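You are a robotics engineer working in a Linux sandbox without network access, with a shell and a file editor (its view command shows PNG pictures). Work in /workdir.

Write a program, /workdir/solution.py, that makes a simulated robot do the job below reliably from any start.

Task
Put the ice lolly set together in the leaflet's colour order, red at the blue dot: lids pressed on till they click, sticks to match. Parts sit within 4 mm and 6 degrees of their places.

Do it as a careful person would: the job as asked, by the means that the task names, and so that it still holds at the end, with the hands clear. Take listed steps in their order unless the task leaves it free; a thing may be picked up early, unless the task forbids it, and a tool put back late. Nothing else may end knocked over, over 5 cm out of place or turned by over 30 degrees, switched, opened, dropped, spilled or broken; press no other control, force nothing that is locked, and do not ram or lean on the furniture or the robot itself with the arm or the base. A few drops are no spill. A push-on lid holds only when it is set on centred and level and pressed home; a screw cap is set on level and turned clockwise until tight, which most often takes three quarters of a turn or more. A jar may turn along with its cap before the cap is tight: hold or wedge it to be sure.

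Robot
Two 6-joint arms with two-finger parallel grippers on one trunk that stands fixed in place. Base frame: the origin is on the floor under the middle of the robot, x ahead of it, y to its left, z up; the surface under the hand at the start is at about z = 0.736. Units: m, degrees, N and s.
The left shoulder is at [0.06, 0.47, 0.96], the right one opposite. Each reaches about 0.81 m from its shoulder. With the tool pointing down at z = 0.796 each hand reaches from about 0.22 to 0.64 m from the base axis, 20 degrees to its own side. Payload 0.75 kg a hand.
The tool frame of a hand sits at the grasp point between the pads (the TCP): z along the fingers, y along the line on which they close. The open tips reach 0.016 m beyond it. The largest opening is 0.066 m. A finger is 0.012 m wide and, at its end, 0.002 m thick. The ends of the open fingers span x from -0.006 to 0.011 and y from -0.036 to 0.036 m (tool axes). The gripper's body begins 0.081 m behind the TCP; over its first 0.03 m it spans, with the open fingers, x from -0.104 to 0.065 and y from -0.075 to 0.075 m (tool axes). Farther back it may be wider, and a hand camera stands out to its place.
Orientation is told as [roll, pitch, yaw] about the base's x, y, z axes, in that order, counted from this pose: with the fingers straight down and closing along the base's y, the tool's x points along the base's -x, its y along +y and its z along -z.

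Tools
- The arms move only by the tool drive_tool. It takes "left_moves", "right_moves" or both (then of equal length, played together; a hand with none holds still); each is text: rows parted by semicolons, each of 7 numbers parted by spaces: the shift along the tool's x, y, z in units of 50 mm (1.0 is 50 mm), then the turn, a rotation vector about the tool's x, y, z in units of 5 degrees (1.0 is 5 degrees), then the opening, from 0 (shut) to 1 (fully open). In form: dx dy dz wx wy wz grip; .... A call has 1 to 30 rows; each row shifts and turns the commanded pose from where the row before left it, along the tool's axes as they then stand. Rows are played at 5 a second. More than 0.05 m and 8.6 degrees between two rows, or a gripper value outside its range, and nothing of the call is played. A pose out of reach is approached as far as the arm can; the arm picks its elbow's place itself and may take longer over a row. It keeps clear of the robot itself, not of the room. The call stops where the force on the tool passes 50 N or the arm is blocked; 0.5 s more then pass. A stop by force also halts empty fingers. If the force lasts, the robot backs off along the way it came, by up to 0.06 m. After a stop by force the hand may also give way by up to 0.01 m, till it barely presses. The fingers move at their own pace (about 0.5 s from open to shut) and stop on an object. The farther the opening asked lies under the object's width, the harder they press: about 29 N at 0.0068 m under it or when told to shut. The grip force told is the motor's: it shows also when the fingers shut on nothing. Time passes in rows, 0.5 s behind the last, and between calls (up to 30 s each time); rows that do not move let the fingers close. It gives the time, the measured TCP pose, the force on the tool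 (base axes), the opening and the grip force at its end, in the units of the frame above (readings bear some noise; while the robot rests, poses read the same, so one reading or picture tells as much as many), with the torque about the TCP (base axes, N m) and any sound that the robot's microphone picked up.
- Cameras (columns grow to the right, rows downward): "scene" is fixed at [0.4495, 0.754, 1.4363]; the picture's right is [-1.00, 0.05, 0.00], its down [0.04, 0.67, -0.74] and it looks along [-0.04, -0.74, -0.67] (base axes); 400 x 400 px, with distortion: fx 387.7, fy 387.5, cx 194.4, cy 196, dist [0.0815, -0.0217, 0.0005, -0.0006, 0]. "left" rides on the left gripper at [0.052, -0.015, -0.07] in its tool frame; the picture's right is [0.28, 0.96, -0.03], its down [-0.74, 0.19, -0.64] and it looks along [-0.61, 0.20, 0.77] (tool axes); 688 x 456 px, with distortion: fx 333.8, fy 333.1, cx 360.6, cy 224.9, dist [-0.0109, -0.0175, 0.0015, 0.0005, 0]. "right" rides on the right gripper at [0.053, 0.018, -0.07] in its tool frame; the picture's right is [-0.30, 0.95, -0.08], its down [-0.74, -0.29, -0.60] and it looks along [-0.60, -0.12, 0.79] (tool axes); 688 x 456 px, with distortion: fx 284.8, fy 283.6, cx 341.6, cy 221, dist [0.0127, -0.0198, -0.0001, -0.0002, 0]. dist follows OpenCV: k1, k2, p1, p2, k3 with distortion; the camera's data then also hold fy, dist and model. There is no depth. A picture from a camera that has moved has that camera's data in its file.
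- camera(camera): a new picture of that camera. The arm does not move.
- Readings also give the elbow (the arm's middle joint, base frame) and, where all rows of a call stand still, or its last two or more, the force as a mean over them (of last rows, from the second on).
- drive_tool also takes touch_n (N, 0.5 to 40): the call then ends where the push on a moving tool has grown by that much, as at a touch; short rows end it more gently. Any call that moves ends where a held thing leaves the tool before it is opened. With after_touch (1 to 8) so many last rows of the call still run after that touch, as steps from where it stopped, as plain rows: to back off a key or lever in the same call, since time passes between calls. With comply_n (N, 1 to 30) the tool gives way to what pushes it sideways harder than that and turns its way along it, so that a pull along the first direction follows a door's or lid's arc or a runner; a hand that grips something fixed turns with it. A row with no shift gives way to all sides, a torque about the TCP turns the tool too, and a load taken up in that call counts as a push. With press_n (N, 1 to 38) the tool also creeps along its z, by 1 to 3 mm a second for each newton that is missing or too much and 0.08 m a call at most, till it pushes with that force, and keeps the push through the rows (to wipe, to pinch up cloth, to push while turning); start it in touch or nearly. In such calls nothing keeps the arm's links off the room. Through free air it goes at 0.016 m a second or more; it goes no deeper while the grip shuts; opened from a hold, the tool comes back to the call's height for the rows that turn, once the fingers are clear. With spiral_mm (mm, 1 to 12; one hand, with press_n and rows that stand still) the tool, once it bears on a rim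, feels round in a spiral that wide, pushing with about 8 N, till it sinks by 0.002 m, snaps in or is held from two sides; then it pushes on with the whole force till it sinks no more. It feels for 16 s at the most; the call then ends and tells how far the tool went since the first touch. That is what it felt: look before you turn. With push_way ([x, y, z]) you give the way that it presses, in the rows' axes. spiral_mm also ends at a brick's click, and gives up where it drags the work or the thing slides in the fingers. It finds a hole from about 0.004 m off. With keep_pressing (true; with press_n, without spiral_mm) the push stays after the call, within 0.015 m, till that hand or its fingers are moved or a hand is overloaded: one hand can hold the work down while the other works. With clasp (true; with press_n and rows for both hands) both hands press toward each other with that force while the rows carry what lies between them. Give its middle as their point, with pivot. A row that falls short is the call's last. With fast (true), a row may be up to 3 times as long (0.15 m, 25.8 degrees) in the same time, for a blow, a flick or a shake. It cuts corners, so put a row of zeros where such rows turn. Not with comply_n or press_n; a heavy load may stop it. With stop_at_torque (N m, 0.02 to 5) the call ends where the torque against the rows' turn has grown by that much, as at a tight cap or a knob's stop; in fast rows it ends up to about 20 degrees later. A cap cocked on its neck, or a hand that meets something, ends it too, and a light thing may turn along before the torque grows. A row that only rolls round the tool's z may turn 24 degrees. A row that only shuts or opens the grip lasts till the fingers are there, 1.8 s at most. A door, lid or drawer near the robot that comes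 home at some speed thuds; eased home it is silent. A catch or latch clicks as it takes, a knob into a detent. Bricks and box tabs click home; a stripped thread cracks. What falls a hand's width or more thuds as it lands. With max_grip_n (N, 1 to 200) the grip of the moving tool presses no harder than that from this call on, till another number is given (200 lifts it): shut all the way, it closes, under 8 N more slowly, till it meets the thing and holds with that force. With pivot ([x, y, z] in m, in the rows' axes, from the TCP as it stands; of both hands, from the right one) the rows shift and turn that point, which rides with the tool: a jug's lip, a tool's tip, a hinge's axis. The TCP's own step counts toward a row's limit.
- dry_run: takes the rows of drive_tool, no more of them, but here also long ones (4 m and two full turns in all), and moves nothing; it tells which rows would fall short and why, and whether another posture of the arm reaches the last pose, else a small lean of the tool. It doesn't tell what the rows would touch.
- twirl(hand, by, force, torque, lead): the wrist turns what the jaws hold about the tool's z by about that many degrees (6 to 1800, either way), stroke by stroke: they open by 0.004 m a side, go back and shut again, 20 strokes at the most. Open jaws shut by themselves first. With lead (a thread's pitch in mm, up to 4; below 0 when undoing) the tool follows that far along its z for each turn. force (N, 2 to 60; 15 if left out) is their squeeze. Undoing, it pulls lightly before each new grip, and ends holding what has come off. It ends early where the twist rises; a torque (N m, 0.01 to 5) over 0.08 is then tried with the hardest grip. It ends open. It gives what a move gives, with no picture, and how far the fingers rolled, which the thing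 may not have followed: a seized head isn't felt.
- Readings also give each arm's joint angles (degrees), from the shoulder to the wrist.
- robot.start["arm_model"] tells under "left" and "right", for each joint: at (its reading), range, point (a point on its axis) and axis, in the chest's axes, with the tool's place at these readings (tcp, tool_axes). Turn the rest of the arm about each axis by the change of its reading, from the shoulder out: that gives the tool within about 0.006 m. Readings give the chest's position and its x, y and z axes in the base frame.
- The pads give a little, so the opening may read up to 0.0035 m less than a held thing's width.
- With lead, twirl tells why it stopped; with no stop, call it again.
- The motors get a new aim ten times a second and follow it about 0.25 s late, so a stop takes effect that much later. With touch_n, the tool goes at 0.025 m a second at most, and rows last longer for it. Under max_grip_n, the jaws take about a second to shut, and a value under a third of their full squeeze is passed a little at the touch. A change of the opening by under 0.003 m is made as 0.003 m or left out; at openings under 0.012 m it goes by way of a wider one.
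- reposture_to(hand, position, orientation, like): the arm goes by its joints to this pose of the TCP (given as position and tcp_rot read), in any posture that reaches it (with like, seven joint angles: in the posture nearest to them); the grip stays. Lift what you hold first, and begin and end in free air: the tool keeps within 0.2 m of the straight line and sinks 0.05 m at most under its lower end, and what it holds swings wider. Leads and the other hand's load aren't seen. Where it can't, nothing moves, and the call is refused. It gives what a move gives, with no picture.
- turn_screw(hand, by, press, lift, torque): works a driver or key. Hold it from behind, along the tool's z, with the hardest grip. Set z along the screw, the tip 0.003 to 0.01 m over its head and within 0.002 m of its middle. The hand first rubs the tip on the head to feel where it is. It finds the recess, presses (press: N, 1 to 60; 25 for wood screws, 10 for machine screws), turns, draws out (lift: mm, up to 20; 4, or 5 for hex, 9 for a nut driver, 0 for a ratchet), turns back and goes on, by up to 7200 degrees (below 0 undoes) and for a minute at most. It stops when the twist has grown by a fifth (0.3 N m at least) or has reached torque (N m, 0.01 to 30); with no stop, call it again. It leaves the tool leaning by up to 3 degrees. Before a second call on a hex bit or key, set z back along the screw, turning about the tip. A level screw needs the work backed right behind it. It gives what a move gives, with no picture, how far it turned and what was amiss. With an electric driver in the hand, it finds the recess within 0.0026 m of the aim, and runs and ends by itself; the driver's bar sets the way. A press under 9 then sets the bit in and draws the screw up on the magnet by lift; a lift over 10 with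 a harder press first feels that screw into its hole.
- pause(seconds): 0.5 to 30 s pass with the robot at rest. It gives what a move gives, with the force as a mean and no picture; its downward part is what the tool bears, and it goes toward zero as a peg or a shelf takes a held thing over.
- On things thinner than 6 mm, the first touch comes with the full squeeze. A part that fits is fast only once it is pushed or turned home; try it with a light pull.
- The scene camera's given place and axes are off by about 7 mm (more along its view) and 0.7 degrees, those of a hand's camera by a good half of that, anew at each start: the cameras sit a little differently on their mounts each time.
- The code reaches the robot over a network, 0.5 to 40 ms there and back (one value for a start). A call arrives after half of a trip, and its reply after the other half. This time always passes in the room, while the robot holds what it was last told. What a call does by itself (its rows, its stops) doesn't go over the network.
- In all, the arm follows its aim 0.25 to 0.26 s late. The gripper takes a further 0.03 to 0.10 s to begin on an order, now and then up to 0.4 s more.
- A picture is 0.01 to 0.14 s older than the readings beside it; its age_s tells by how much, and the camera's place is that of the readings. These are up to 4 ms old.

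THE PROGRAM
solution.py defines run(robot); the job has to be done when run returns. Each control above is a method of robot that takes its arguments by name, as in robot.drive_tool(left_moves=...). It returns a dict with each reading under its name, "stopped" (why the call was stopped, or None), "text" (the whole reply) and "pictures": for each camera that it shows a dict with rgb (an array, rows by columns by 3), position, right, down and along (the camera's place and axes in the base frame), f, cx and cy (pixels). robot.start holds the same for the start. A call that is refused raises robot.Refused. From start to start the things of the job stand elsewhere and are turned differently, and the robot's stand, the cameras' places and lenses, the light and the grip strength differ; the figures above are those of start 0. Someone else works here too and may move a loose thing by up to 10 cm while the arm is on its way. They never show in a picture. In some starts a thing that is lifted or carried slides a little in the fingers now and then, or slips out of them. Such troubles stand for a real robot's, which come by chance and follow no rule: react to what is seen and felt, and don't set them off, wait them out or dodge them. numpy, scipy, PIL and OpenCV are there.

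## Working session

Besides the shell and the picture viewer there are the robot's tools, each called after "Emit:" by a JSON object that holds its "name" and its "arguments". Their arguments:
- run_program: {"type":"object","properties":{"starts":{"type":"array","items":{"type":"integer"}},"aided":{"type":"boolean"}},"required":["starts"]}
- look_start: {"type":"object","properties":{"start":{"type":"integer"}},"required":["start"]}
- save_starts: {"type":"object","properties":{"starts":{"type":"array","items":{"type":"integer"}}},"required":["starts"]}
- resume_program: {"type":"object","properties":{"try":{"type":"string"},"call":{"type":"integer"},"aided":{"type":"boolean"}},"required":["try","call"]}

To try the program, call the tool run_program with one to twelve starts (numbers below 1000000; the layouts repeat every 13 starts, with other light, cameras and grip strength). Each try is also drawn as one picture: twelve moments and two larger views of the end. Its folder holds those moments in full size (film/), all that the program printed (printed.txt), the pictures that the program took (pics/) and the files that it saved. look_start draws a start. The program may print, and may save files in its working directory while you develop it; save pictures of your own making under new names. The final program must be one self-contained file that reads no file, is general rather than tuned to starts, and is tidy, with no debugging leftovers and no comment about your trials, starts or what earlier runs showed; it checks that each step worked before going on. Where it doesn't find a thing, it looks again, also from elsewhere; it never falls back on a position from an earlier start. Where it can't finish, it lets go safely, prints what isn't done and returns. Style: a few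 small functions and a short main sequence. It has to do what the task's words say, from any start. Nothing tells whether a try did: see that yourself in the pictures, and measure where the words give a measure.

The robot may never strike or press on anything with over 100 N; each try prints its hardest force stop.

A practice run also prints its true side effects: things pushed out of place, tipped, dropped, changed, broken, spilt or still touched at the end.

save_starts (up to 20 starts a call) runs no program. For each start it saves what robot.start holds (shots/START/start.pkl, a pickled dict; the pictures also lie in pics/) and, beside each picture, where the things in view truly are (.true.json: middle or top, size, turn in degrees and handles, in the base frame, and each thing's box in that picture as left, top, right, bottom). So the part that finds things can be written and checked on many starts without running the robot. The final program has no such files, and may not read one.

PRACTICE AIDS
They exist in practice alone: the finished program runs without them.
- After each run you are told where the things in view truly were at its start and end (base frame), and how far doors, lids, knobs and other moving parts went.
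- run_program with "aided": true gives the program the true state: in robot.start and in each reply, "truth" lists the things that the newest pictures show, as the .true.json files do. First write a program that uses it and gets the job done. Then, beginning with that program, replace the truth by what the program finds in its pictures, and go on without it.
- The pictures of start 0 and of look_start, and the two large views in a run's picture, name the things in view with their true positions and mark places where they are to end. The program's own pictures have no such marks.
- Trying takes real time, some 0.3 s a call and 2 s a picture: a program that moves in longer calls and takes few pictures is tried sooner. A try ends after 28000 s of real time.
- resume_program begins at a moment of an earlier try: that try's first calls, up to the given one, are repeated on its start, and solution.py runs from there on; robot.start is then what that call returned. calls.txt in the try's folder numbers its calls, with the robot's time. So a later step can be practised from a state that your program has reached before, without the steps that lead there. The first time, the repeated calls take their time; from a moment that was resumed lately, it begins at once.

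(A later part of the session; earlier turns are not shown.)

```bash
cd /workdir && wc -l src/*.py && cat build.py ck.py
```

```text
      2 src/ckpt.py
     60 src/dev.py
     15 src/exp_noise.py
     19 src/exp_press.py
      9 src/exp_survey.py
     14 src/go.py
    170 src/p1_geom.py
    211 src/p2_vision.py
    198 src/p3_arm.py
    128 src/p4_scene.py
    131 src/p5_paths.py
    152 src/p6_find.py
    106 src/p7_plan.py
    151 src/p8_handle.py
     76 src/p9_job.py
   1442 total
import glob,sys,re
full=''.join(open(f).read() for f in sorted(glob.glob('/workdir/src/p*.py')))
clean=''.join(l for l in full.splitlines(True) if not l.rstrip().endswith('#dbg'))
open('/workdir/final.py','w').write(clean)
extra=''.join(open('/workdir/src/%s.py'%n).read() for n in sys.argv[1:] if n!='off')
open('/workdir/main.py','w').write(full+open('/workdir/src/dev.py').read())
if 'off' not in sys.argv: open('/workdir/solution.py','w').write(full+extra if extra else clean)
# usage: ck.py RUNDIR CALL [parts]  -> builds solution.py that resumes from that checkpoint
import sys,base64,zlib,os
d=open('runs/%s/ck%04d.pkl'%(sys.argv[1],int(sys.argv[2])),'rb').read()
open('src/ckpt.py','w').write("CK=%r\nDEV['parts']=%s\n"%(base64.b64encode(zlib.compress(d)).decode(),sys.argv[3] if len(sys.argv)>3 else 99))
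os.system('python3 build.py dev ckpt go')
```

```bash
cd /workdir && cat src/p1_geom.py src/p2_vision.py
```

```text
"""Assemble the ice lolly set: moulds into the stand, lids onto the moulds, sticks through the lids.

The hand cameras fit edge models to the things. One Kalman filter holds the things' poses and the
errors of both arms. Grasps, views and paths are searched against these models.
"""
import contextlib
import functools
import itertools
import math
import re
from collections import namedtuple

import cv2
import numpy as np
from numpy.linalg import inv, norm
from scipy.ndimage import binary_fill_holes
from scipy.spatial.transform import Rotation

MM, DEG = 1e-3, math.pi / 180
RNG = np.random.default_rng(0)


# ---------------------------------------------------------------- poses

def twist(v):
    """Pose from a shift and a rotation vector."""
    pose = np.eye(4)
    pose[:3, :3], pose[:3, 3] = cv2.Rodrigues(np.array(v[3:], float))[0], v[:3]
    return pose


def untwist(pose):
    return np.r_[pose[:3, 3], Rotation.from_matrix(pose[:3, :3]).as_rotvec()]


def shift(x=0, y=0, z=0):
    return np.array([[1, 0, 0, x], [0, 1, 0, y], [0, 0, 1, z], [0, 0, 0, 1.0]])


def turn(x=0, y=0, z=0):
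    return twist((0, 0, 0, x, y, z))


def carry(pose, points):
    return points @ pose[:3, :3].T + pose[:3, 3]


def rigid(pose):
    """The pose without the scale that the set's frames carry."""
    return pose / np.r_[norm(pose[:3, :3], axis=0), 1]


def unscaled(pose):
    """A scaled pose in a camera's frame as the rigid one that gives the same picture."""
    return np.vstack([pose[:3] / norm(pose[:3, 0]), pose[3]])


def spread(*values):
    """Standard deviations of a pose: three in mm, then three in degrees."""
    return np.array(values) * np.repeat([MM, DEG], 3)


# ---------------------------------------------------------------- shapes

def ring(length, width, z, radius=0, at=(0, 0)):
    """Corners of a level rectangle, from mm to m."""
    corners = []
    for quarter, signs in enumerate([(1, 1), (-1, 1), (-1, -1), (1, -1)]):
        centre = np.add(at, np.multiply(signs, (length / 2 - radius, width / 2 - radius)))
        for angle in (np.linspace(0, 90, 4 if radius else 1) + 90 * quarter) * DEG:
            corners.append([*(centre + radius * np.array([math.cos(angle), math.sin(angle)])), z])
    return np.array(corners) * MM


def block(length, width, bottom, top, radius=0, at=(0, 0)):
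    return ring(length, width, bottom, radius, at), ring(length, width, top, radius, at)


class Shape:
    """Convex solids, each spanned by two rings, less convex holes; sampled along its edges."""

    def __init__(self, solids, holes=(), step=2.0):
        pieces = [*solids, *holes]
        faces = 2 + max(len(low) for low, _ in pieces)
        planes, lines = [], []
        for low, high in pieces:
            cap = np.cross(low[1] - low[0], low[2] - low[1])
            normals = np.vstack([np.cross(np.roll(low, -1, 0) - low, high - low), cap, cap])
            points = np.vstack([low, low[0], high[0]])
            outward = np.sign(((points - (low + high).mean(0) / 2) * normals).sum(1))
            normals *= (outward / norm(normals, axis=1))[:, None]
            planes.append(np.resize(np.c_[normals, (normals * points).sum(1)], (faces, 4)))
            lines += [*zip(low, np.roll(low, -1, 0)), *zip(high, np.roll(high, -1, 0)), *zip(low, high)]
        self.normals, self.offsets = np.array(planes)[..., :3], np.array(planes)[..., 3]
        self.solids, self.corners = len(solids), np.vstack([np.vstack(solid) for solid in solids])
        self.low, self.high = self.corners.min(0), self.corners.max(0)
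        self.centre, self.radius = (self.low + self.high) / 2, norm(self.high - self.low) / 2
        starts, ends = np.swapaxes(lines, 0, 1)
        lengths = norm(ends - starts, axis=1)
        counts = np.round(lengths / (step * MM)).astype(int)
        self.edge = np.repeat(np.arange(len(lines)), counts)
        along = np.concatenate([(np.arange(count) + 0.5) / max(count, 1) for count in counts])
        self.points = starts[self.edge] + (ends - starts)[self.edge] * along[:, None]
        self.tangents = ((ends - starts) / lengths[:, None])[self.edge]

    def cast(self, pose, rays):
        """Depth and surface normal at which rays from the origin first meet the shape at pose."""
        back = inv(pose)
        slope = self.normals @ (back[:3, :3] @ rays.T) + 1e-12
        reach = (self.offsets - self.normals @ back[:3, 3])[..., None] / slope
        ahead, behind = np.where(slope < 0, reach, -np.inf), np.where(slope > 0, reach, np.inf)
        enter, leave = ahead.max(1), behind.min(1)
        solid = np.arange(len(enter))[:, None] < self.solids
        depth = np.where(solid, enter, leave)
        inside = (depth[:, None] + 1e-7 > enter) & (depth[:, None] + 1e-7 < leave)
        real = inside[:, :self.solids].any(1) & ~inside[:, self.solids:].any(1) & (enter < leave) & (depth > 0)
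        piece, ray = np.where(real, depth, np.inf).argmin(0), np.arange(len(rays))
        face = np.where(solid, ahead.argmax(1), behind.argmin(1))[piece, ray]
        normals = self.normals[piece, face] * np.where(solid[piece], 1, -1)
        return np.where(real[piece, ray], depth[piece, ray], np.inf), normals @ rigid(pose)[:3, :3].T

    def distance(self, points, limit):
        """How near the points come to the solids, up to limit."""
        points = points[((points > self.low - limit) & (points < self.high + limit)).all(1)]
        heights = self.normals[:self.solids] @ points.T - self.offsets[:self.solids, :, None]
        return heights.max(1).min(initial=limit)


def clearance(bodies, obstacles, limit):
    """Smallest gap, up to limit, between two lists of (shape, pose)."""
    for (shape, pose), (other, other_pose) in itertools.product(bodies, obstacles):
        between = inv(pose) @ other_pose
        if norm(carry(between, other.centre) - shape.centre) < shape.radius + 1.1 * other.radius + limit:
            limit = shape.distance(carry(between, other.points), limit)
            limit = other.distance(carry(inv(between), shape.points), limit)
    return limit


def stick_face(y):
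    half = [(10.9, 66), (11.65, 97), (10.7, 102.8), (8.15, 105.7), (4.1, 107.6)]
    return np.array([(x, y, z) for x, z in half + [(-x, z) for x, z in half[::-1]]]) * MM


@functools.lru_cache
def hand_shape(opening):
    """Fingers, rail, brackets and wrist in the tool frame, for an opening in whole mm."""
    sections = [(13, 2.5, 16), (50, 24, -41), (62, 28, -66), (56, 40, -82)]
    solids = [block(52, 132, -106, -81, at=(4, 0)), block(86, 48, -140, -85, at=(-63, 0)),
              block(46, 60, -104, -78, at=(43, 0)), block(60, 72, -230, -104)]
    for side in (1, -1):
        rings = [ring(wide, thick, z, at=(2, side * (opening + thick) / 2)) for wide, thick, z in sections]
        solids += zip(rings[1:], rings)
    return Shape(solids, step=6)


WINDOWS = [(k - 1.5) * 69.95 for k in range(4)]
SLOTS = [(k - 1.5) * 50 for k in range(4)]
SHAPES = {
    'stand': Shape([block(292, 80, 3.9, 4), block(291.6, 50.1, 44.6, 50.1)]
                   + [block(6, 50.1, 4, 44.6, at=(x, 0)) for x in (-142.8, 142.8)],
                   [block(45.2, 25.2, 44.5, 50.101, at=(x, 0)) for x in WINDOWS], step=4),
    'holder': Shape([block(200, 60, 1, 8), block(200, 28, 8, 38)], step=4),
    'mould': Shape([(ring(42, 22, 0, 3), ring(46, 26, 85, 3.8))], [(ring(36, 16, 3), ring(40, 20, 85.001))]),
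    'lid': Shape([block(54, 34, 6, 17), block(38.5, 18.6, 0, 6.1)],
                 [block(48.2, 28, 10.1, 17.001), block(12.7, 4.45, -0.001, 10.101)], step=1.5),
    'stick': Shape([block(11.8, 3.2, 0, 66.1), (stick_face(-3.75), stick_face(3.75))], step=1.5),
}
FOREARM = Shape([block(70, 70, -30, 300)], step=20)
TRUNK = Shape([block(400, 1100, 0, 860, at=(-30, 0))], step=40)
TABLE = Shape([block(3000, 3000, -300, 0)], step=3000)


# ---------------------------------------------------------------- pictures

CHANNELS = {'red': (1, -0.5, -0.5), 'yellow': (0.5, 0.5, -1), 'green': (-0.5, 1, -0.5), 'blue': (-0.7, -0.3, 1),
            'wood': (0.9, 0.1, -1)}
HUES = {'red': (0, 18, 0.45), 'yellow': (50, 13, 0.35), 'green': (122, 35, 0.4), 'blue': (215, 25, 0.45),
        'wood': (31, 11, 0.3)}
COLOURS = ('red', 'yellow', 'green', 'blue')
Edges = namedtuple('Edges', 'pixels normals motion lines sizes sort worth')
CREASE, RIM, FAINT = range(3)
Fit = namedtuple('Fit', 'move information quality count')


def camera_pose(picture):
    pose = shift(*picture['position'])
    pose[:3, :3] = Rotation.from_matrix(np.array([picture['right'], picture['down'], picture['along']]).T).as_matrix()
    return pose


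def sample(image, pixels):
    pixels = pixels.astype(np.float32)
    return cv2.remap(image, pixels[..., 0], pixels[..., 1], cv2.INTER_LINEAR, borderMode=cv2.BORDER_REPLICATE)


class View:
    """A white-balanced picture with its lens, the camera's pose and how both arms stood."""

    def __init__(self, picture, arm):
        self.arm, self.pose, self.read = arm, arm.camera(), arm.read
        self.hand, self.other_arm = arm.hand(), arm.other.bodies(load=False)
        self.focal = np.array([picture['f'], picture.get('fy', picture['f'])])
        self.middle = np.array([picture['cx'], picture['cy']])
        self.lens = picture.get('dist', np.zeros(5))
        rgb = picture['rgb'].astype(np.float32)
        patches = cv2.resize(rgb, None, fx=0.2, fy=0.2, interpolation=cv2.INTER_AREA).reshape(-1, 3)
        grey = patches[(patches.min(1) > 0.6 * patches.max(1)) & (patches.min(1) > 20) & (patches.max(1) < 250)]
        self.rgb = rgb * np.float32(grey.mean() / grey.mean(0)) if len(grey) else rgb
        self.size = np.array(rgb.shape[1::-1])
        self.masks = {}

    def project(self, points):
        """Pixels of points in the camera's frame, and which of them lie in the picture."""
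        x, y = np.moveaxis(points[..., :2] / np.maximum(points[..., 2:], 1e-3), -1, 0)
        (k1, k2, p1, p2, k3), r = self.lens, np.minimum(x * x + y * y, 3)
        gain = 1 + r * (k1 + r * (k2 + r * k3))
        bent = np.stack([x * gain + 2 * p1 * x * y + p2 * (r + 2 * x * x),
                         y * gain + 2 * p2 * x * y + p1 * (r + 2 * y * y)], -1)
        pixels = bent * self.focal + self.middle
        return pixels, (points[..., 2] > 0.02) & (pixels > 4).all(-1) & (pixels < self.size - 5).all(-1)

    def open_sky(self):
        """One where the camera's own hand is not in the way, else zero."""
        pixels = np.moveaxis(np.mgrid[4:self.size[1]:8, 4:self.size[0]:8][::-1], 0, -1)
        rays = np.c_[(pixels.reshape(-1, 2) - self.middle) / self.focal, np.ones(pixels[..., 0].size)]
        free = np.isinf(self.hand.cast(inv(self.arm.mount()), rays)[0]).reshape(pixels.shape[:2])
        return cv2.resize(free.astype(np.float32), tuple(self.size))

    def lookup(self, image, points, pose=None):
        """An image's values at a grid of points of the room, and how well each is in sight, from 0 to 1."""
        rays = carry(inv(self.pose if pose is None else pose), points)
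        pixels, inside = self.project(rays)
        nearness = np.minimum(1, 0.38 / norm(rays, axis=2)) ** 3
        return sample(image, pixels), inside * nearness * sample(self.open_sky, pixels)

    def sight(self, points, pose=None):
        return self.lookup(self.open_sky, points[None], pose)[1][0]

    def channels(self, colour):
        """An image with one channel for a thing's creases and one that is bright within its outline."""
        if colour == 'white':
            return cv2.merge([functools.reduce(cv2.min, cv2.split(self.rgb))] * 2)
        return cv2.transform(self.rgb, np.float32([(0.5, 0.5, 0.5), CHANNELS[colour]]))

    def mask(self, colour):
        """One where the picture has the colour, else zero. White counts as far as it outshines what is round it."""
        if colour not in self.masks:
            hue, saturation, value = cv2.split(cv2.cvtColor(cv2.GaussianBlur(self.rgb, (0, 0), 0.7), cv2.COLOR_RGB2HSV))
            if colour == 'white':
                mask = (saturation < 0.3) * np.clip(value / (cv2.blur(value, (81, 81)) + 5) - 0.6, 0, 1)
            else:
                middle, width, least = HUES[colour]
                mask = (abs((hue - middle + 180) % 360 - 180) < width) & (saturation > least) & (value > 35)
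            self.masks[colour] = mask.astype(np.float32)
        return self.masks[colour]


def first_hit(bodies, rays):
    """Depth at which each ray from the origin meets any of the bodies."""
    depth = np.full(len(rays), np.inf)
    for shape, pose in bodies:
        near = norm(np.cross(rays, carry(pose, shape.centre)), axis=1) < 1.1 * shape.radius * norm(rays, axis=1)
        if near.any():
            depth[near] = np.minimum(depth[near], shape.cast(pose, rays[near])[0])
    return depth


def outline(view, part, pose, alike, others):
    """The edges that a part at pose (camera frame) must show; normals point to the darker side."""
    shape = part.shape
    points = carry(pose, shape.points)
    across, far = np.cross(points, shape.tangents @ rigid(pose)[:3, :3].T), norm(points, axis=1)
    index = np.flatnonzero(view.project(points)[1] & (norm(across, axis=1) > 0.25 * far))
    points, across, slack = points[index], across[index], 1.5 * MM / far[index]
    across *= (far[index] / norm(across, axis=1) / view.focal[0])[:, None]
    (one, one_normal), (two, two_normal) = (shape.cast(pose, points + k * across) for k in (0.05, -0.05))
    rim = np.isinf(one) != np.isinf(two)
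    light = [np.where(np.isinf(depth), -9, normal @ view.pose[2, :3] - 0.1 * (depth > other + slack))
             for depth, normal, other in ((one, one_normal, two), (two, two_normal, one))]
    across *= np.where(light[0] > light[1], -1, 1)[:, None]
    turning = ((one_normal - two_normal) * across).sum(1) * (light[1] - light[0])
    ridge, cliff = ((one_normal * two_normal).sum(1) < 0.5) & (turning > 0), (one > two + 2 * slack) | (two > one + 2 * slack)
    broad = np.isfinite(shape.cast(pose, points - 1.2 * across)[0] + shape.cast(pose, points + 1.2 * across)[0])
    top = np.maximum(*light) > 0.5
    keep = rim | ((ridge | cliff) & top & broad & (abs(np.minimum(one, two) - 1) < slack) & (part.kind != 'stick'))
    worth = np.where(top & cliff if part.kind == 'mould' else rim, 1, 0.4)
    index, points, across, rim, worth, slack = (values[keep] for values in (index, points, across, rim, worth, slack))
    keep = np.minimum(*(first_hit(alike + others, points + k * across) for k in (2, -2))) > 1 - 2 * slack
    sort = np.where(rim, np.where(np.isfinite(first_hit(alike, points + 2 * across)), FAINT, RIM), CREASE)
    index, points, across, sort, worth = (values[keep] for values in (index, points, across, sort, worth))
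    pixels = view.project(points)[0]
    normals = view.project(points + across)[0] - pixels
    normals /= norm(normals, axis=1, keepdims=True)
    sizes = view.focal[0] / points[:, 2]
    pull = np.dstack([np.tile(np.eye(2), (len(index), 1, 1)), -points[:, :2] / points[:, 2:]]) @ pose[:3, :3]
    motion = np.dstack([pull, np.cross(shape.points[index, None], pull)]) * sizes[:, None, None]
    return Edges(pixels, normals, motion, shape.edge[index], sizes, sort, np.where(sort == FAINT, 0.25, worth))


def contrasts(image, edges, reach):
    """Contrast across each edge sample, every half pixel within reach, relative to a clear edge."""
    offsets = np.arange(-reach - 1.5, reach + 1.6, 0.5)
    lines = edges.pixels[:, None] + offsets[:, None] * edges.normals[:, None]
    along = (edges.normals[:, ::-1] * (1, -1))[:, None]
    profile = sum(sample(image, lines + k * along) for k in (-1.2, 0, 1.2)) / 3
    falls = cv2.filter2D(profile, -1, np.float32([[1, 2, 2, 0, -2, -2, -1]]) / 5)[:, 3:-3]
    fall = np.choose(edges.sort[:, None], [falls[..., 0], falls[..., 1], 0.7 * norm(falls, axis=2)])
    return fall / max(7.0, 0.2 * np.percentile(fall.max(1), 80))


def edge_distances(image, bins):
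    """For each of so many directions: how far every pixel lies from an edge that darkens that way."""
    soft = cv2.GaussianBlur(image, (0, 0), 0.7)
    dx, dy = cv2.Sobel(soft, -1, 1, 0), cv2.Sobel(soft, -1, 0, 1)
    floor = max(22.0, 0.2 * np.percentile(np.hypot(dx, dy), 99))
    rows, columns = np.nonzero(cv2.Canny(np.int16(dx), np.int16(dy), 0.8 * floor, floor, L2gradient=True))
    angles, maps = np.arctan2(-dy[rows, columns], -dx[rows, columns]), np.ones((bins, *image.shape), np.uint8)
    for k, blank in enumerate(maps):
        blank[rows, columns] = np.cos(angles - 2 * math.pi * k / bins) < 0.88
    return np.array([cv2.distanceTransform(blank, cv2.DIST_L2, 3) for blank in maps]).clip(0, 100)


def coarse_move(image, edges, move, covariance):
    """The move within the covariance that lays most samples on edges, by a narrowing random search."""
    some, root = RNG.permutation(np.flatnonzero(edges.sort != FAINT))[:100], np.linalg.cholesky(covariance)
    motion, pixels = edges.motion[some] @ root, edges.pixels[some]
    reach = min(3 * norm(motion, axis=2).max() + 5, 100)
    low, high = np.int32(np.maximum(pixels.min(0) - reach, 0)), np.int32(pixels.max(0) + reach)
    maps = np.vstack([edge_distances(channel, 12) for channel in cv2.split(image[low[1]:high[1], low[0]:high[0]])])
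    bins = np.rint(np.arctan2(*edges.normals[some].T[::-1]) * 6 / math.pi).astype(int) % 12 + 12 * edges.sort[some]
    pixels = pixels - low - edges.motion[some] @ move
    mean, cloud, weights = np.linalg.solve(root, move), np.eye(6), edges.worth[some]
    for count in (2000, 1000) + (500,) * 8:
        scatter = np.linalg.cholesky(cloud)
        blur = max(1, 0.3 * norm(motion @ scatter, axis=(1, 2)).mean())
        trials = np.vstack([mean, mean + RNG.standard_normal((count, 6)) @ scatter.T])
        at = np.rint(pixels + np.tensordot(trials, motion, (1, 2))).astype(int).clip(0, np.array(maps.shape[:0:-1]) - 1)
        hits = 1 / (1 + (maps[bins, at[..., 1], at[..., 0]] / blur) ** 2) @ weights / weights.sum()
        best = trials[np.argsort(0.003 * (trials ** 2).sum(1) - hits)[:25]]
        mean, cloud = best[0], np.cov(best.T) + 0.05 * cloud
        if blur == 1:
            break
    return root @ mean


def fine_fit(image, edges, move, covariance, reach):
    """Robust least squares on the nearest edges. Blur may fatten the thing; each line has a small error of its own."""
    fall = contrasts(image, edges, reach + 1)
    offsets = np.arange(-reach - 0.5, reach + 0.6, 0.5)
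    peak = (fall[:, 1:-1] >= fall[:, :-2]) & (fall[:, 1:-1] > fall[:, 2:])
    score = peak * np.sqrt(np.maximum(fall[:, 1:-1], 0)) * np.exp(-(offsets / reach) ** 2)
    rows, at = np.arange(len(fall)), score.argmax(1)
    before, top, after = (fall[rows, at + k] for k in range(3))
    found = offsets[at] + 0.25 * (before - after) / np.minimum(before - 2 * top + after, -1e-6)
    trust = peak[rows, at] * np.clip(1.5 * top - 0.5, 0, 1)
    noise = 0.3 ** 2 + np.bincount(edges.lines)[edges.lines] * (0.15 ** 2 + (0.07 * MM * edges.sizes) ** 2)
    slopes = np.c_[np.einsum('ij,ijk->ik', edges.normals, edges.motion), np.ones(len(rows))]
    wanted = found + slopes[:, :6] @ move
    prior = np.pad(inv(covariance), (0, 1)) + np.diag([0] * 6 + [0.4 ** -2])
    move, tolerance = np.r_[move, 0], 0.7 + 0.15 * MM * edges.sizes
    for width in (reach, reach / 2, 1, 1, 1):
        weights = trust / noise / (1 + ((wanted - slopes @ move) / (width * tolerance)) ** 2) ** 2
        information = slopes.T @ (slopes * weights[:, None]) + prior
        move = np.linalg.solve(information, slopes.T @ (weights * wanted))
    quality = np.average(trust * (abs(wanted - slopes @ move) < 1.2 * tolerance), weights=edges.worth)
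    return Fit(move[:6], inv(inv(information)[:6, :6]), quality, len(rows))


def match(view, part, pose, covariance, bodies):
    """Fit the part's edges near pose (camera frame). None where too little of it is in view."""
    image, fit, move = view.channels(part.colour), None, np.zeros(6)
    for reach in (0, 3, 2):
        edges = outline(view, part, pose @ twist(move), *bodies)
        if edges.worth[edges.sort != FAINT].sum() < 22:
            return None
        if reach:
            fit = fine_fit(image, edges, move, covariance, reach)
        move = fit.move if reach else coarse_move(image, edges, move, covariance)
    tint = sample(view.mask(part.colour), (edges.pixels - edges.normals)[None]).mean()
    return fit._replace(quality=fit.quality * min(1, 3 * tint))
```

```bash
cd /workdir && cat src/p3_arm.py src/p4_scene.py
```

```text
# ---------------------------------------------------------------- arms

UPPER_ARM, FOREARM_LENGTH, HAND_LENGTH, FULL_OPENING = (0.05955, 0, 0.3), 0.3, 0.1997, 0.066
LOWEST = np.array([-100, -70, 27, -172, 14, -172]) * DEG
HIGHEST = np.array([100, 67.5, 150, 172, 122, 172]) * DEG
MARGIN = np.array([5, 2.2, 6, 4, 6, 4]) * DEG
PARKED = np.array([0, -5, 90, 0, 90, 0]) * DEG
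FRICTION = np.array([0.08, 0.8, 0.45, 0.12, 0.25, 0.2]) * DEG
STIFFNESS = np.array([120, 265, 265, 35, 140, 35])
PLAY = np.array([0.12, 0.15, 0.15, 0.15, 0.25, 0.15]) * DEG


class Trouble(Exception):
    """A step did not work."""


class Belief:
    """A Kalman filter over small errors. Each owner reads its own slot of x."""

    def __init__(self):
        self.x, self.covariance = np.zeros(0), np.zeros((0, 0))

    def add(self, deviations):
        grow = (0, len(deviations))
        slot = slice(len(self.x), len(self.x) + grow[1])
        self.x, self.covariance = np.pad(self.x, grow), np.pad(self.covariance, grow)
        self.loosen(slot, deviations)
        return slot

    def state(self):
        return self.x.copy(), self.covariance.copy()

    def restore(self, state):
        self.x, self.covariance = (array.copy() for array in state)

    def loosen(self, slot, deviations):
        self.covariance[slot, slot] += np.diag(np.square(deviations))

    def forget(self, slot, deviations, keep=0.0):
        self.x[slot] *= keep
        self.covariance[slot] *= keep
        self.covariance[:, slot] *= keep
        self.loosen(slot, np.multiply(deviations, math.sqrt(1 - keep ** 2)))

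    def slopes(self, function, slots):
        """How the pose that the function gives changes with each error in the slots."""
        back, slopes = inv(function()), np.zeros((6, len(self.x)))
        for k in {k for slot in slots for k in range(slot.start, slot.stop)}:
            self.x[k] += 1e-6
            change = back @ function()
            self.x[k] -= 1e-6
            slopes[:, k] = np.r_[change[:3, 3], change[2, 1], change[0, 2], change[1, 0]] / 1e-6
        return slopes

    def update(self, slopes, covariance, fit):
        gain = self.covariance @ slopes.T @ inv(covariance)
        self.x += gain @ fit.move
        self.covariance -= gain @ (covariance - inv(fit.information)) @ gain.T
        self.covariance = (self.covariance + self.covariance.T) / 2


class Arm:
    """One arm. Joint angles are true ones, except `read` (from the motors) and `aim` (sent to them)."""

    def __init__(self, scene, side):
        self.scene, self.side, self.belief, self.other = scene, side, scene.belief, None
        self.shoulder = np.array([0.06, 0.47 if side == 'left' else -0.47, 0.96])
        self.offsets = self.belief.add(np.array([1.2, 0.7, 0.7, 2.5, 1.2, 3]) * DEG)
        self.play = self.belief.add(PLAY)
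        self.mount_error = self.belief.add(spread(2.5, 2.5, 2.5, 0.45, 0.45, 0.45))
        self.slots = [self.offsets, self.play, self.mount_error, scene.slot]
        self.reply, self.first_picture = scene.robot.start, scene.robot.start['pictures'][side]
        self.nominal_mount = inv(self.reading()) @ camera_pose(self.first_picture)
        self.aim = self.read = self.solve(self.reading(), np.inf)
        self.opening, self.sag, self.way = FULL_OPENING, np.zeros(6), np.zeros(6)

    def elbow(self, q):
        return shift(*self.shoulder) @ turn(z=q[0]) @ turn(y=q[1]) @ shift(*UPPER_ARM) @ turn(y=q[2])

    def tool(self, q=None):
        q = self.joints() if q is None else q
        return self.elbow(q) @ shift(z=FOREARM_LENGTH) @ turn(z=q[3]) @ turn(y=q[4]) @ turn(z=q[5]) @ shift(z=HAND_LENGTH)

    def solve(self, pose, slack=0.0):
        """Joint angles for a tool pose; None if they pass the limits by more than so many margins."""
        x, y, z = pose[:3, 3] - HAND_LENGTH * pose[:3, 2] - self.shoulder
        upper, span = math.hypot(*UPPER_ARM), math.hypot(x, y, z)
        if slack < np.inf and not 0.1 < span < upper + FOREARM_LENGTH:
            return None
        near, far = (math.acos(min(1, (a * a + span * span - b * b) / (2 * a * span)))
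                     for a, b in ((upper, FOREARM_LENGTH), (FOREARM_LENGTH, upper)))
        waist, pitch = math.atan2(y, x), math.atan2(math.hypot(x, y), z)
        shoulder = pitch - near - math.atan2(UPPER_ARM[0], UPPER_ARM[2])
        wrist = turn(y=-pitch - far) @ turn(z=-waist) @ pose
        q = np.array([waist, shoulder, pitch + far - shoulder, math.atan2(wrist[1, 2], wrist[0, 2]),
                      math.atan2(math.hypot(*wrist[2, :2]), wrist[2, 2]), math.atan2(wrist[2, 1], -wrist[2, 0])])
        read = q - self.belief.x[self.offsets]
        return q if (np.maximum(LOWEST - read, read - HIGHEST) < slack * MARGIN).all() else None

    def reach(self, pose):
        if (q := self.solve(pose, 1)) is None:
            raise Trouble(f'the {self.side} arm cannot reach there')
        return q

    def slopes(self, point):
        """How a point of the tool frame moves with each joint."""
        q = self.joints()
        return np.array([carry(self.tool(q + step) - self.tool(q), point) for step in np.eye(6) * 1e-6]).T / 1e-6

    def get(self, name):
        return self.reply[f'{self.side}_{name}']

    def reading(self):
        roll, pitch, yaw = np.array(self.get('tcp_rot')) * DEG
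        return shift(*self.get('position')) @ turn(z=yaw) @ turn(y=pitch) @ turn(x=roll) @ turn(y=math.pi)

    def note(self, read):
        """Take new readings. The play in the joints changes as they move."""
        travel = abs(read - self.read).max()
        self.belief.forget(self.play, PLAY, math.exp(-travel / (20 * DEG) - min(travel / (3 * DEG), 0.05)))
        self.read = read

    @contextlib.contextmanager
    def as_at(self, read):
        """Think of the arm as it stood when an earlier picture was taken."""
        now = self.read
        self.note(read)
        yield
        self.note(now)

    def joints(self):
        return self.read + self.belief.x[self.offsets] + self.belief.x[self.play]

    def mount(self):
        return self.nominal_mount @ twist(self.belief.x[self.mount_error])

    def camera(self):
        return self.tool() @ self.mount()

    def pose(self):
        """The frame of what the hand holds."""
        return self.tool() @ self.scene.scaling()

    def hand(self, opening=None):
        return hand_shape(round((opening or self.get('width')) / MM))

    def load(self):
        return next((part for part in self.scene.parts if part.parent is self), None)

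    def bodies(self, q=None, opening=None, load=True):
        q = self.joints() if q is None else q
        tool, part = self.tool(q), load and self.load()
        held = [(part.shape, tool @ self.scene.scaling() @ part.local())] if part else []
        return [(self.hand(opening), tool), (FOREARM, self.elbow(q))] + held

    def send(self, aims, **options):
        """Play one row for each aim. Tells whether all of them were played."""
        for first in range(0, len(aims), 30):
            poses = [self.tool(q) for q in [self.aim, *aims[first:first + 30]]]
            steps = [untwist(inv(a) @ b) / spread(50, 50, 50, 5, 5, 5) for a, b in zip(poses, poses[1:])]
            rows = ';'.join(' '.join(f'{v:.5f}' for v in (*step, self.opening / FULL_OPENING)) for step in steps)
            reply = self.scene.robot.drive_tool(**{f'{self.side}_moves': rows}, **options)
            for arm in (self, self.other):
                arm.reply = reply
                arm.note(arm.solve(arm.reading(), np.inf))
            self.aim = aims[first:first + 30][-1]
            if reply['stopped'] or abs(self.aim - self.read).max() > 12 * DEG:
                self.aim = self.read
                return False
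        return True

    def follow(self, path, learn=True, **options):
        """Go through joint angles, each joint aimed ahead by its friction and its sag."""
        bias, start = self.joints() - self.read, self.read
        at, aim, aims = start, self.aim, []
        for q in path:
            moving = abs(q - bias - at) > 0.04 * DEG
            self.way = np.where(moving, np.sign(q - bias - at), self.way)
            at = np.where(moving, q - bias, at)
            aim = np.where(moving, at + self.sag + self.way * FRICTION, at + self.sag if DEV.get('centre') else aim)
            aims += self.between(aims[-1] if aims else self.aim, aim, 0.04)
        done = self.send(aims, **options)
        if done and learn:
            self.sag = np.clip(self.sag + 0.5 * (at != start) * (at - self.read), -3 * DEG, 3 * DEG)
        return done

    def between(self, start, end, step=0.028):
        """Joint angles from start (left out) to end, at most a step apart at the tool."""
        poses = [self.tool(q) for q in np.linspace(start, end, 5)]
        moves = np.array([untwist(inv(a) @ b) for a, b in zip(poses, poses[1:])])
        length = 4 * max(norm(moves[:, :3], axis=1).max(), 0.3 * norm(moves[:, 3:], axis=1).max())
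        return list(np.linspace(start, end, 2 + int(length / step))[1:])

    def grip(self, opening):
        self.opening = min(opening, FULL_OPENING)
        self.send([self.aim] * 3)


# ---------------------------------------------------------------- the scene

PICTURE_ERROR = spread(0.03, 0.03, 0.03, 0.02, 0.02, 0.02)
SEEN, PLAINLY_SEEN = 0.6, 0.68
CREPT, NUDGED = spread(0.2, 0.2, 0.2, 0.2, 0.2, 0.2), spread(5, 5, 4, 6, 6, 6)


class Part:
    """A thing whose pose is parent @ joint @ error @ offset. Without a parent its place is unknown."""

    def __init__(self, scene, kind, colour):
        self.kind, self.colour, self.shape, self.belief = kind, colour, SHAPES[kind], scene.belief
        self.slot = self.belief.add(np.zeros(6))
        self.parent, self.joint, self.offset, self.play = None, np.eye(4), np.eye(4), np.zeros(6)
        self.goal, self.done = None, False

    def __str__(self):
        return f'{self.colour} {self.kind}'

    def attach(self, parent, joint, offset, play):
        self.parent, self.joint, self.offset, self.play = parent, joint, offset, play
        self.belief.forget(self.slot, play)

    def local(self):
        return self.joint @ twist(self.belief.x[self.slot]) @ self.offset

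    def pose(self):
        return self.parent.pose() @ self.local()

    def centre(self):
        return carry(self.pose(), self.shape.centre)

    @property
    def slots(self):
        return [self.slot] + self.parent.slots

    def chain(self):
        """The parts that this one sits in, from the lowest up, and itself."""
        return (self.parent.chain() if isinstance(self.parent, Part) else []) + [self]

    def root(self):
        return self.chain()[0].parent


class Scene:
    """The table, as the parent of all that stands on it, with the things and the arms."""

    def __init__(self, robot):
        self.robot, self.belief = robot, Belief()
        self.slot = self.belief.add([0.05, 0.01])
        self.slots = [self.slot]
        self.arms = left, right = Arm(self, 'left'), Arm(self, 'right')
        left.other, right.other = right, left
        self.stand, self.holder = Part(self, 'stand', 'white'), Part(self, 'holder', 'wood')
        self.moulds = [Part(self, 'mould', 'white') for _ in WINDOWS]
        self.lids, self.sticks = ({colour: Part(self, kind, colour) for colour in COLOURS} for kind in ('lid', 'stick'))
        self.parts = [self.stand, self.holder, *self.moulds, *self.lids.values(), *self.sticks.values()]
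        self.leaflet, self.order = (Shape([(ring(400, 1000, 0), ring(200, 1000, 300, at=(100, 0)))], step=20), shift(0.81, 0, 0.74)), []
        self.unseen = []

    def scale(self):
        return math.exp(self.belief.x[self.slot][0])

    def scaling(self):
        return np.diag([self.scale()] * 3 + [1])

    def pose(self):
        return shift(z=0.738 + self.belief.x[self.slot][1]) @ self.scaling()

    def placed(self):
        return [part for part in self.parts if part.root()]

    def obstacles(self, *ignored):
        """All that the arms must keep clear of, apart from each other."""
        things = [(part.shape, part.pose()) for part in self.parts if part.root() is self and part not in ignored]
        return [(TABLE, self.pose()), (TRUNK, np.eye(4)), self.leaflet] + self.unseen + things

    def snap(self, arm):
        return View(self.robot.camera(camera=arm.side)['pictures'][arm.side], arm)

    def around(self, view, part):
        """The bodies near a part in a view's frame: those of its own colour, and the others."""
        back = inv(view.pose)
        alike, others = [], [(view.hand, inv(view.arm.mount()))]
        others += [(shape, back @ pose) for shape, pose in view.other_arm]
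        for other in self.placed():
            if other is not part:
                (alike if other.colour == part.colour else others).append((other.shape, back @ other.pose()))
        (alike if part.colour == 'white' else others).append((self.leaflet[0], back @ self.leaflet[1]))
        return alike, others

    def measure(self, view, part, least=SEEN):
        """Fit a part in a view and learn from a good fit. Returns the share of its edges found; None if it is out of sight."""
        with view.arm.as_at(view.read):
            view.pose = view.arm.camera()
            slopes = self.belief.slopes(lambda: unscaled(inv(view.arm.camera()) @ part.pose()), part.slots + view.arm.slots)
            covariance = slopes @ self.belief.covariance @ slopes.T + np.diag(PICTURE_ERROR ** 2)
            fit = match(view, part, inv(view.pose) @ part.pose(), covariance, self.around(view, part))
            FITS.append((view, part, fit, fit and fit.move @ np.linalg.solve(covariance, fit.move))) #dbg
            if fit is None:
                return None
            quality = fit.quality * (fit.move @ np.linalg.solve(covariance, fit.move) < 40)
            if quality >= least:
                self.belief.update(slopes, covariance, fit)
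                view.pose = view.arm.camera()
            return quality

    def track(self, views, part):
        """Follow a part in new views, in which it has either stayed or been nudged. Tells whether it was seen."""
        before, trials = self.belief.state(), []
        for slack, bonus in ((np.minimum(CREPT, 0.2 * part.play), 0.07), (np.minimum(NUDGED, 4 * part.play), 0)):
            self.belief.restore(before)
            self.belief.loosen(part.slot, slack)
            shares = [self.measure(view, part, SEEN - bonus) for view in views]
            trials.append(([share + bonus for share in shares if share is not None] or [bonus], self.belief.state()))
        shares, state = max(trials, key=lambda trial: np.mean(trial[0]) * (max(trial[0]) >= SEEN))
        if state is trials[1][1]: log('  nudged', part) #dbg
        self.belief.restore(state)
        return max(shares) >= SEEN

    def look(self, arms, *parts):
        """Take a picture with each arm and follow the parts and what they sit in. Tells for each whether it was seen."""
        views = [self.snap(arm) for arm in arms]
        seen = [[self.track(views, link) for link in part.chain()][-1] for part in parts]
        report(self) #dbg
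        return seen
```

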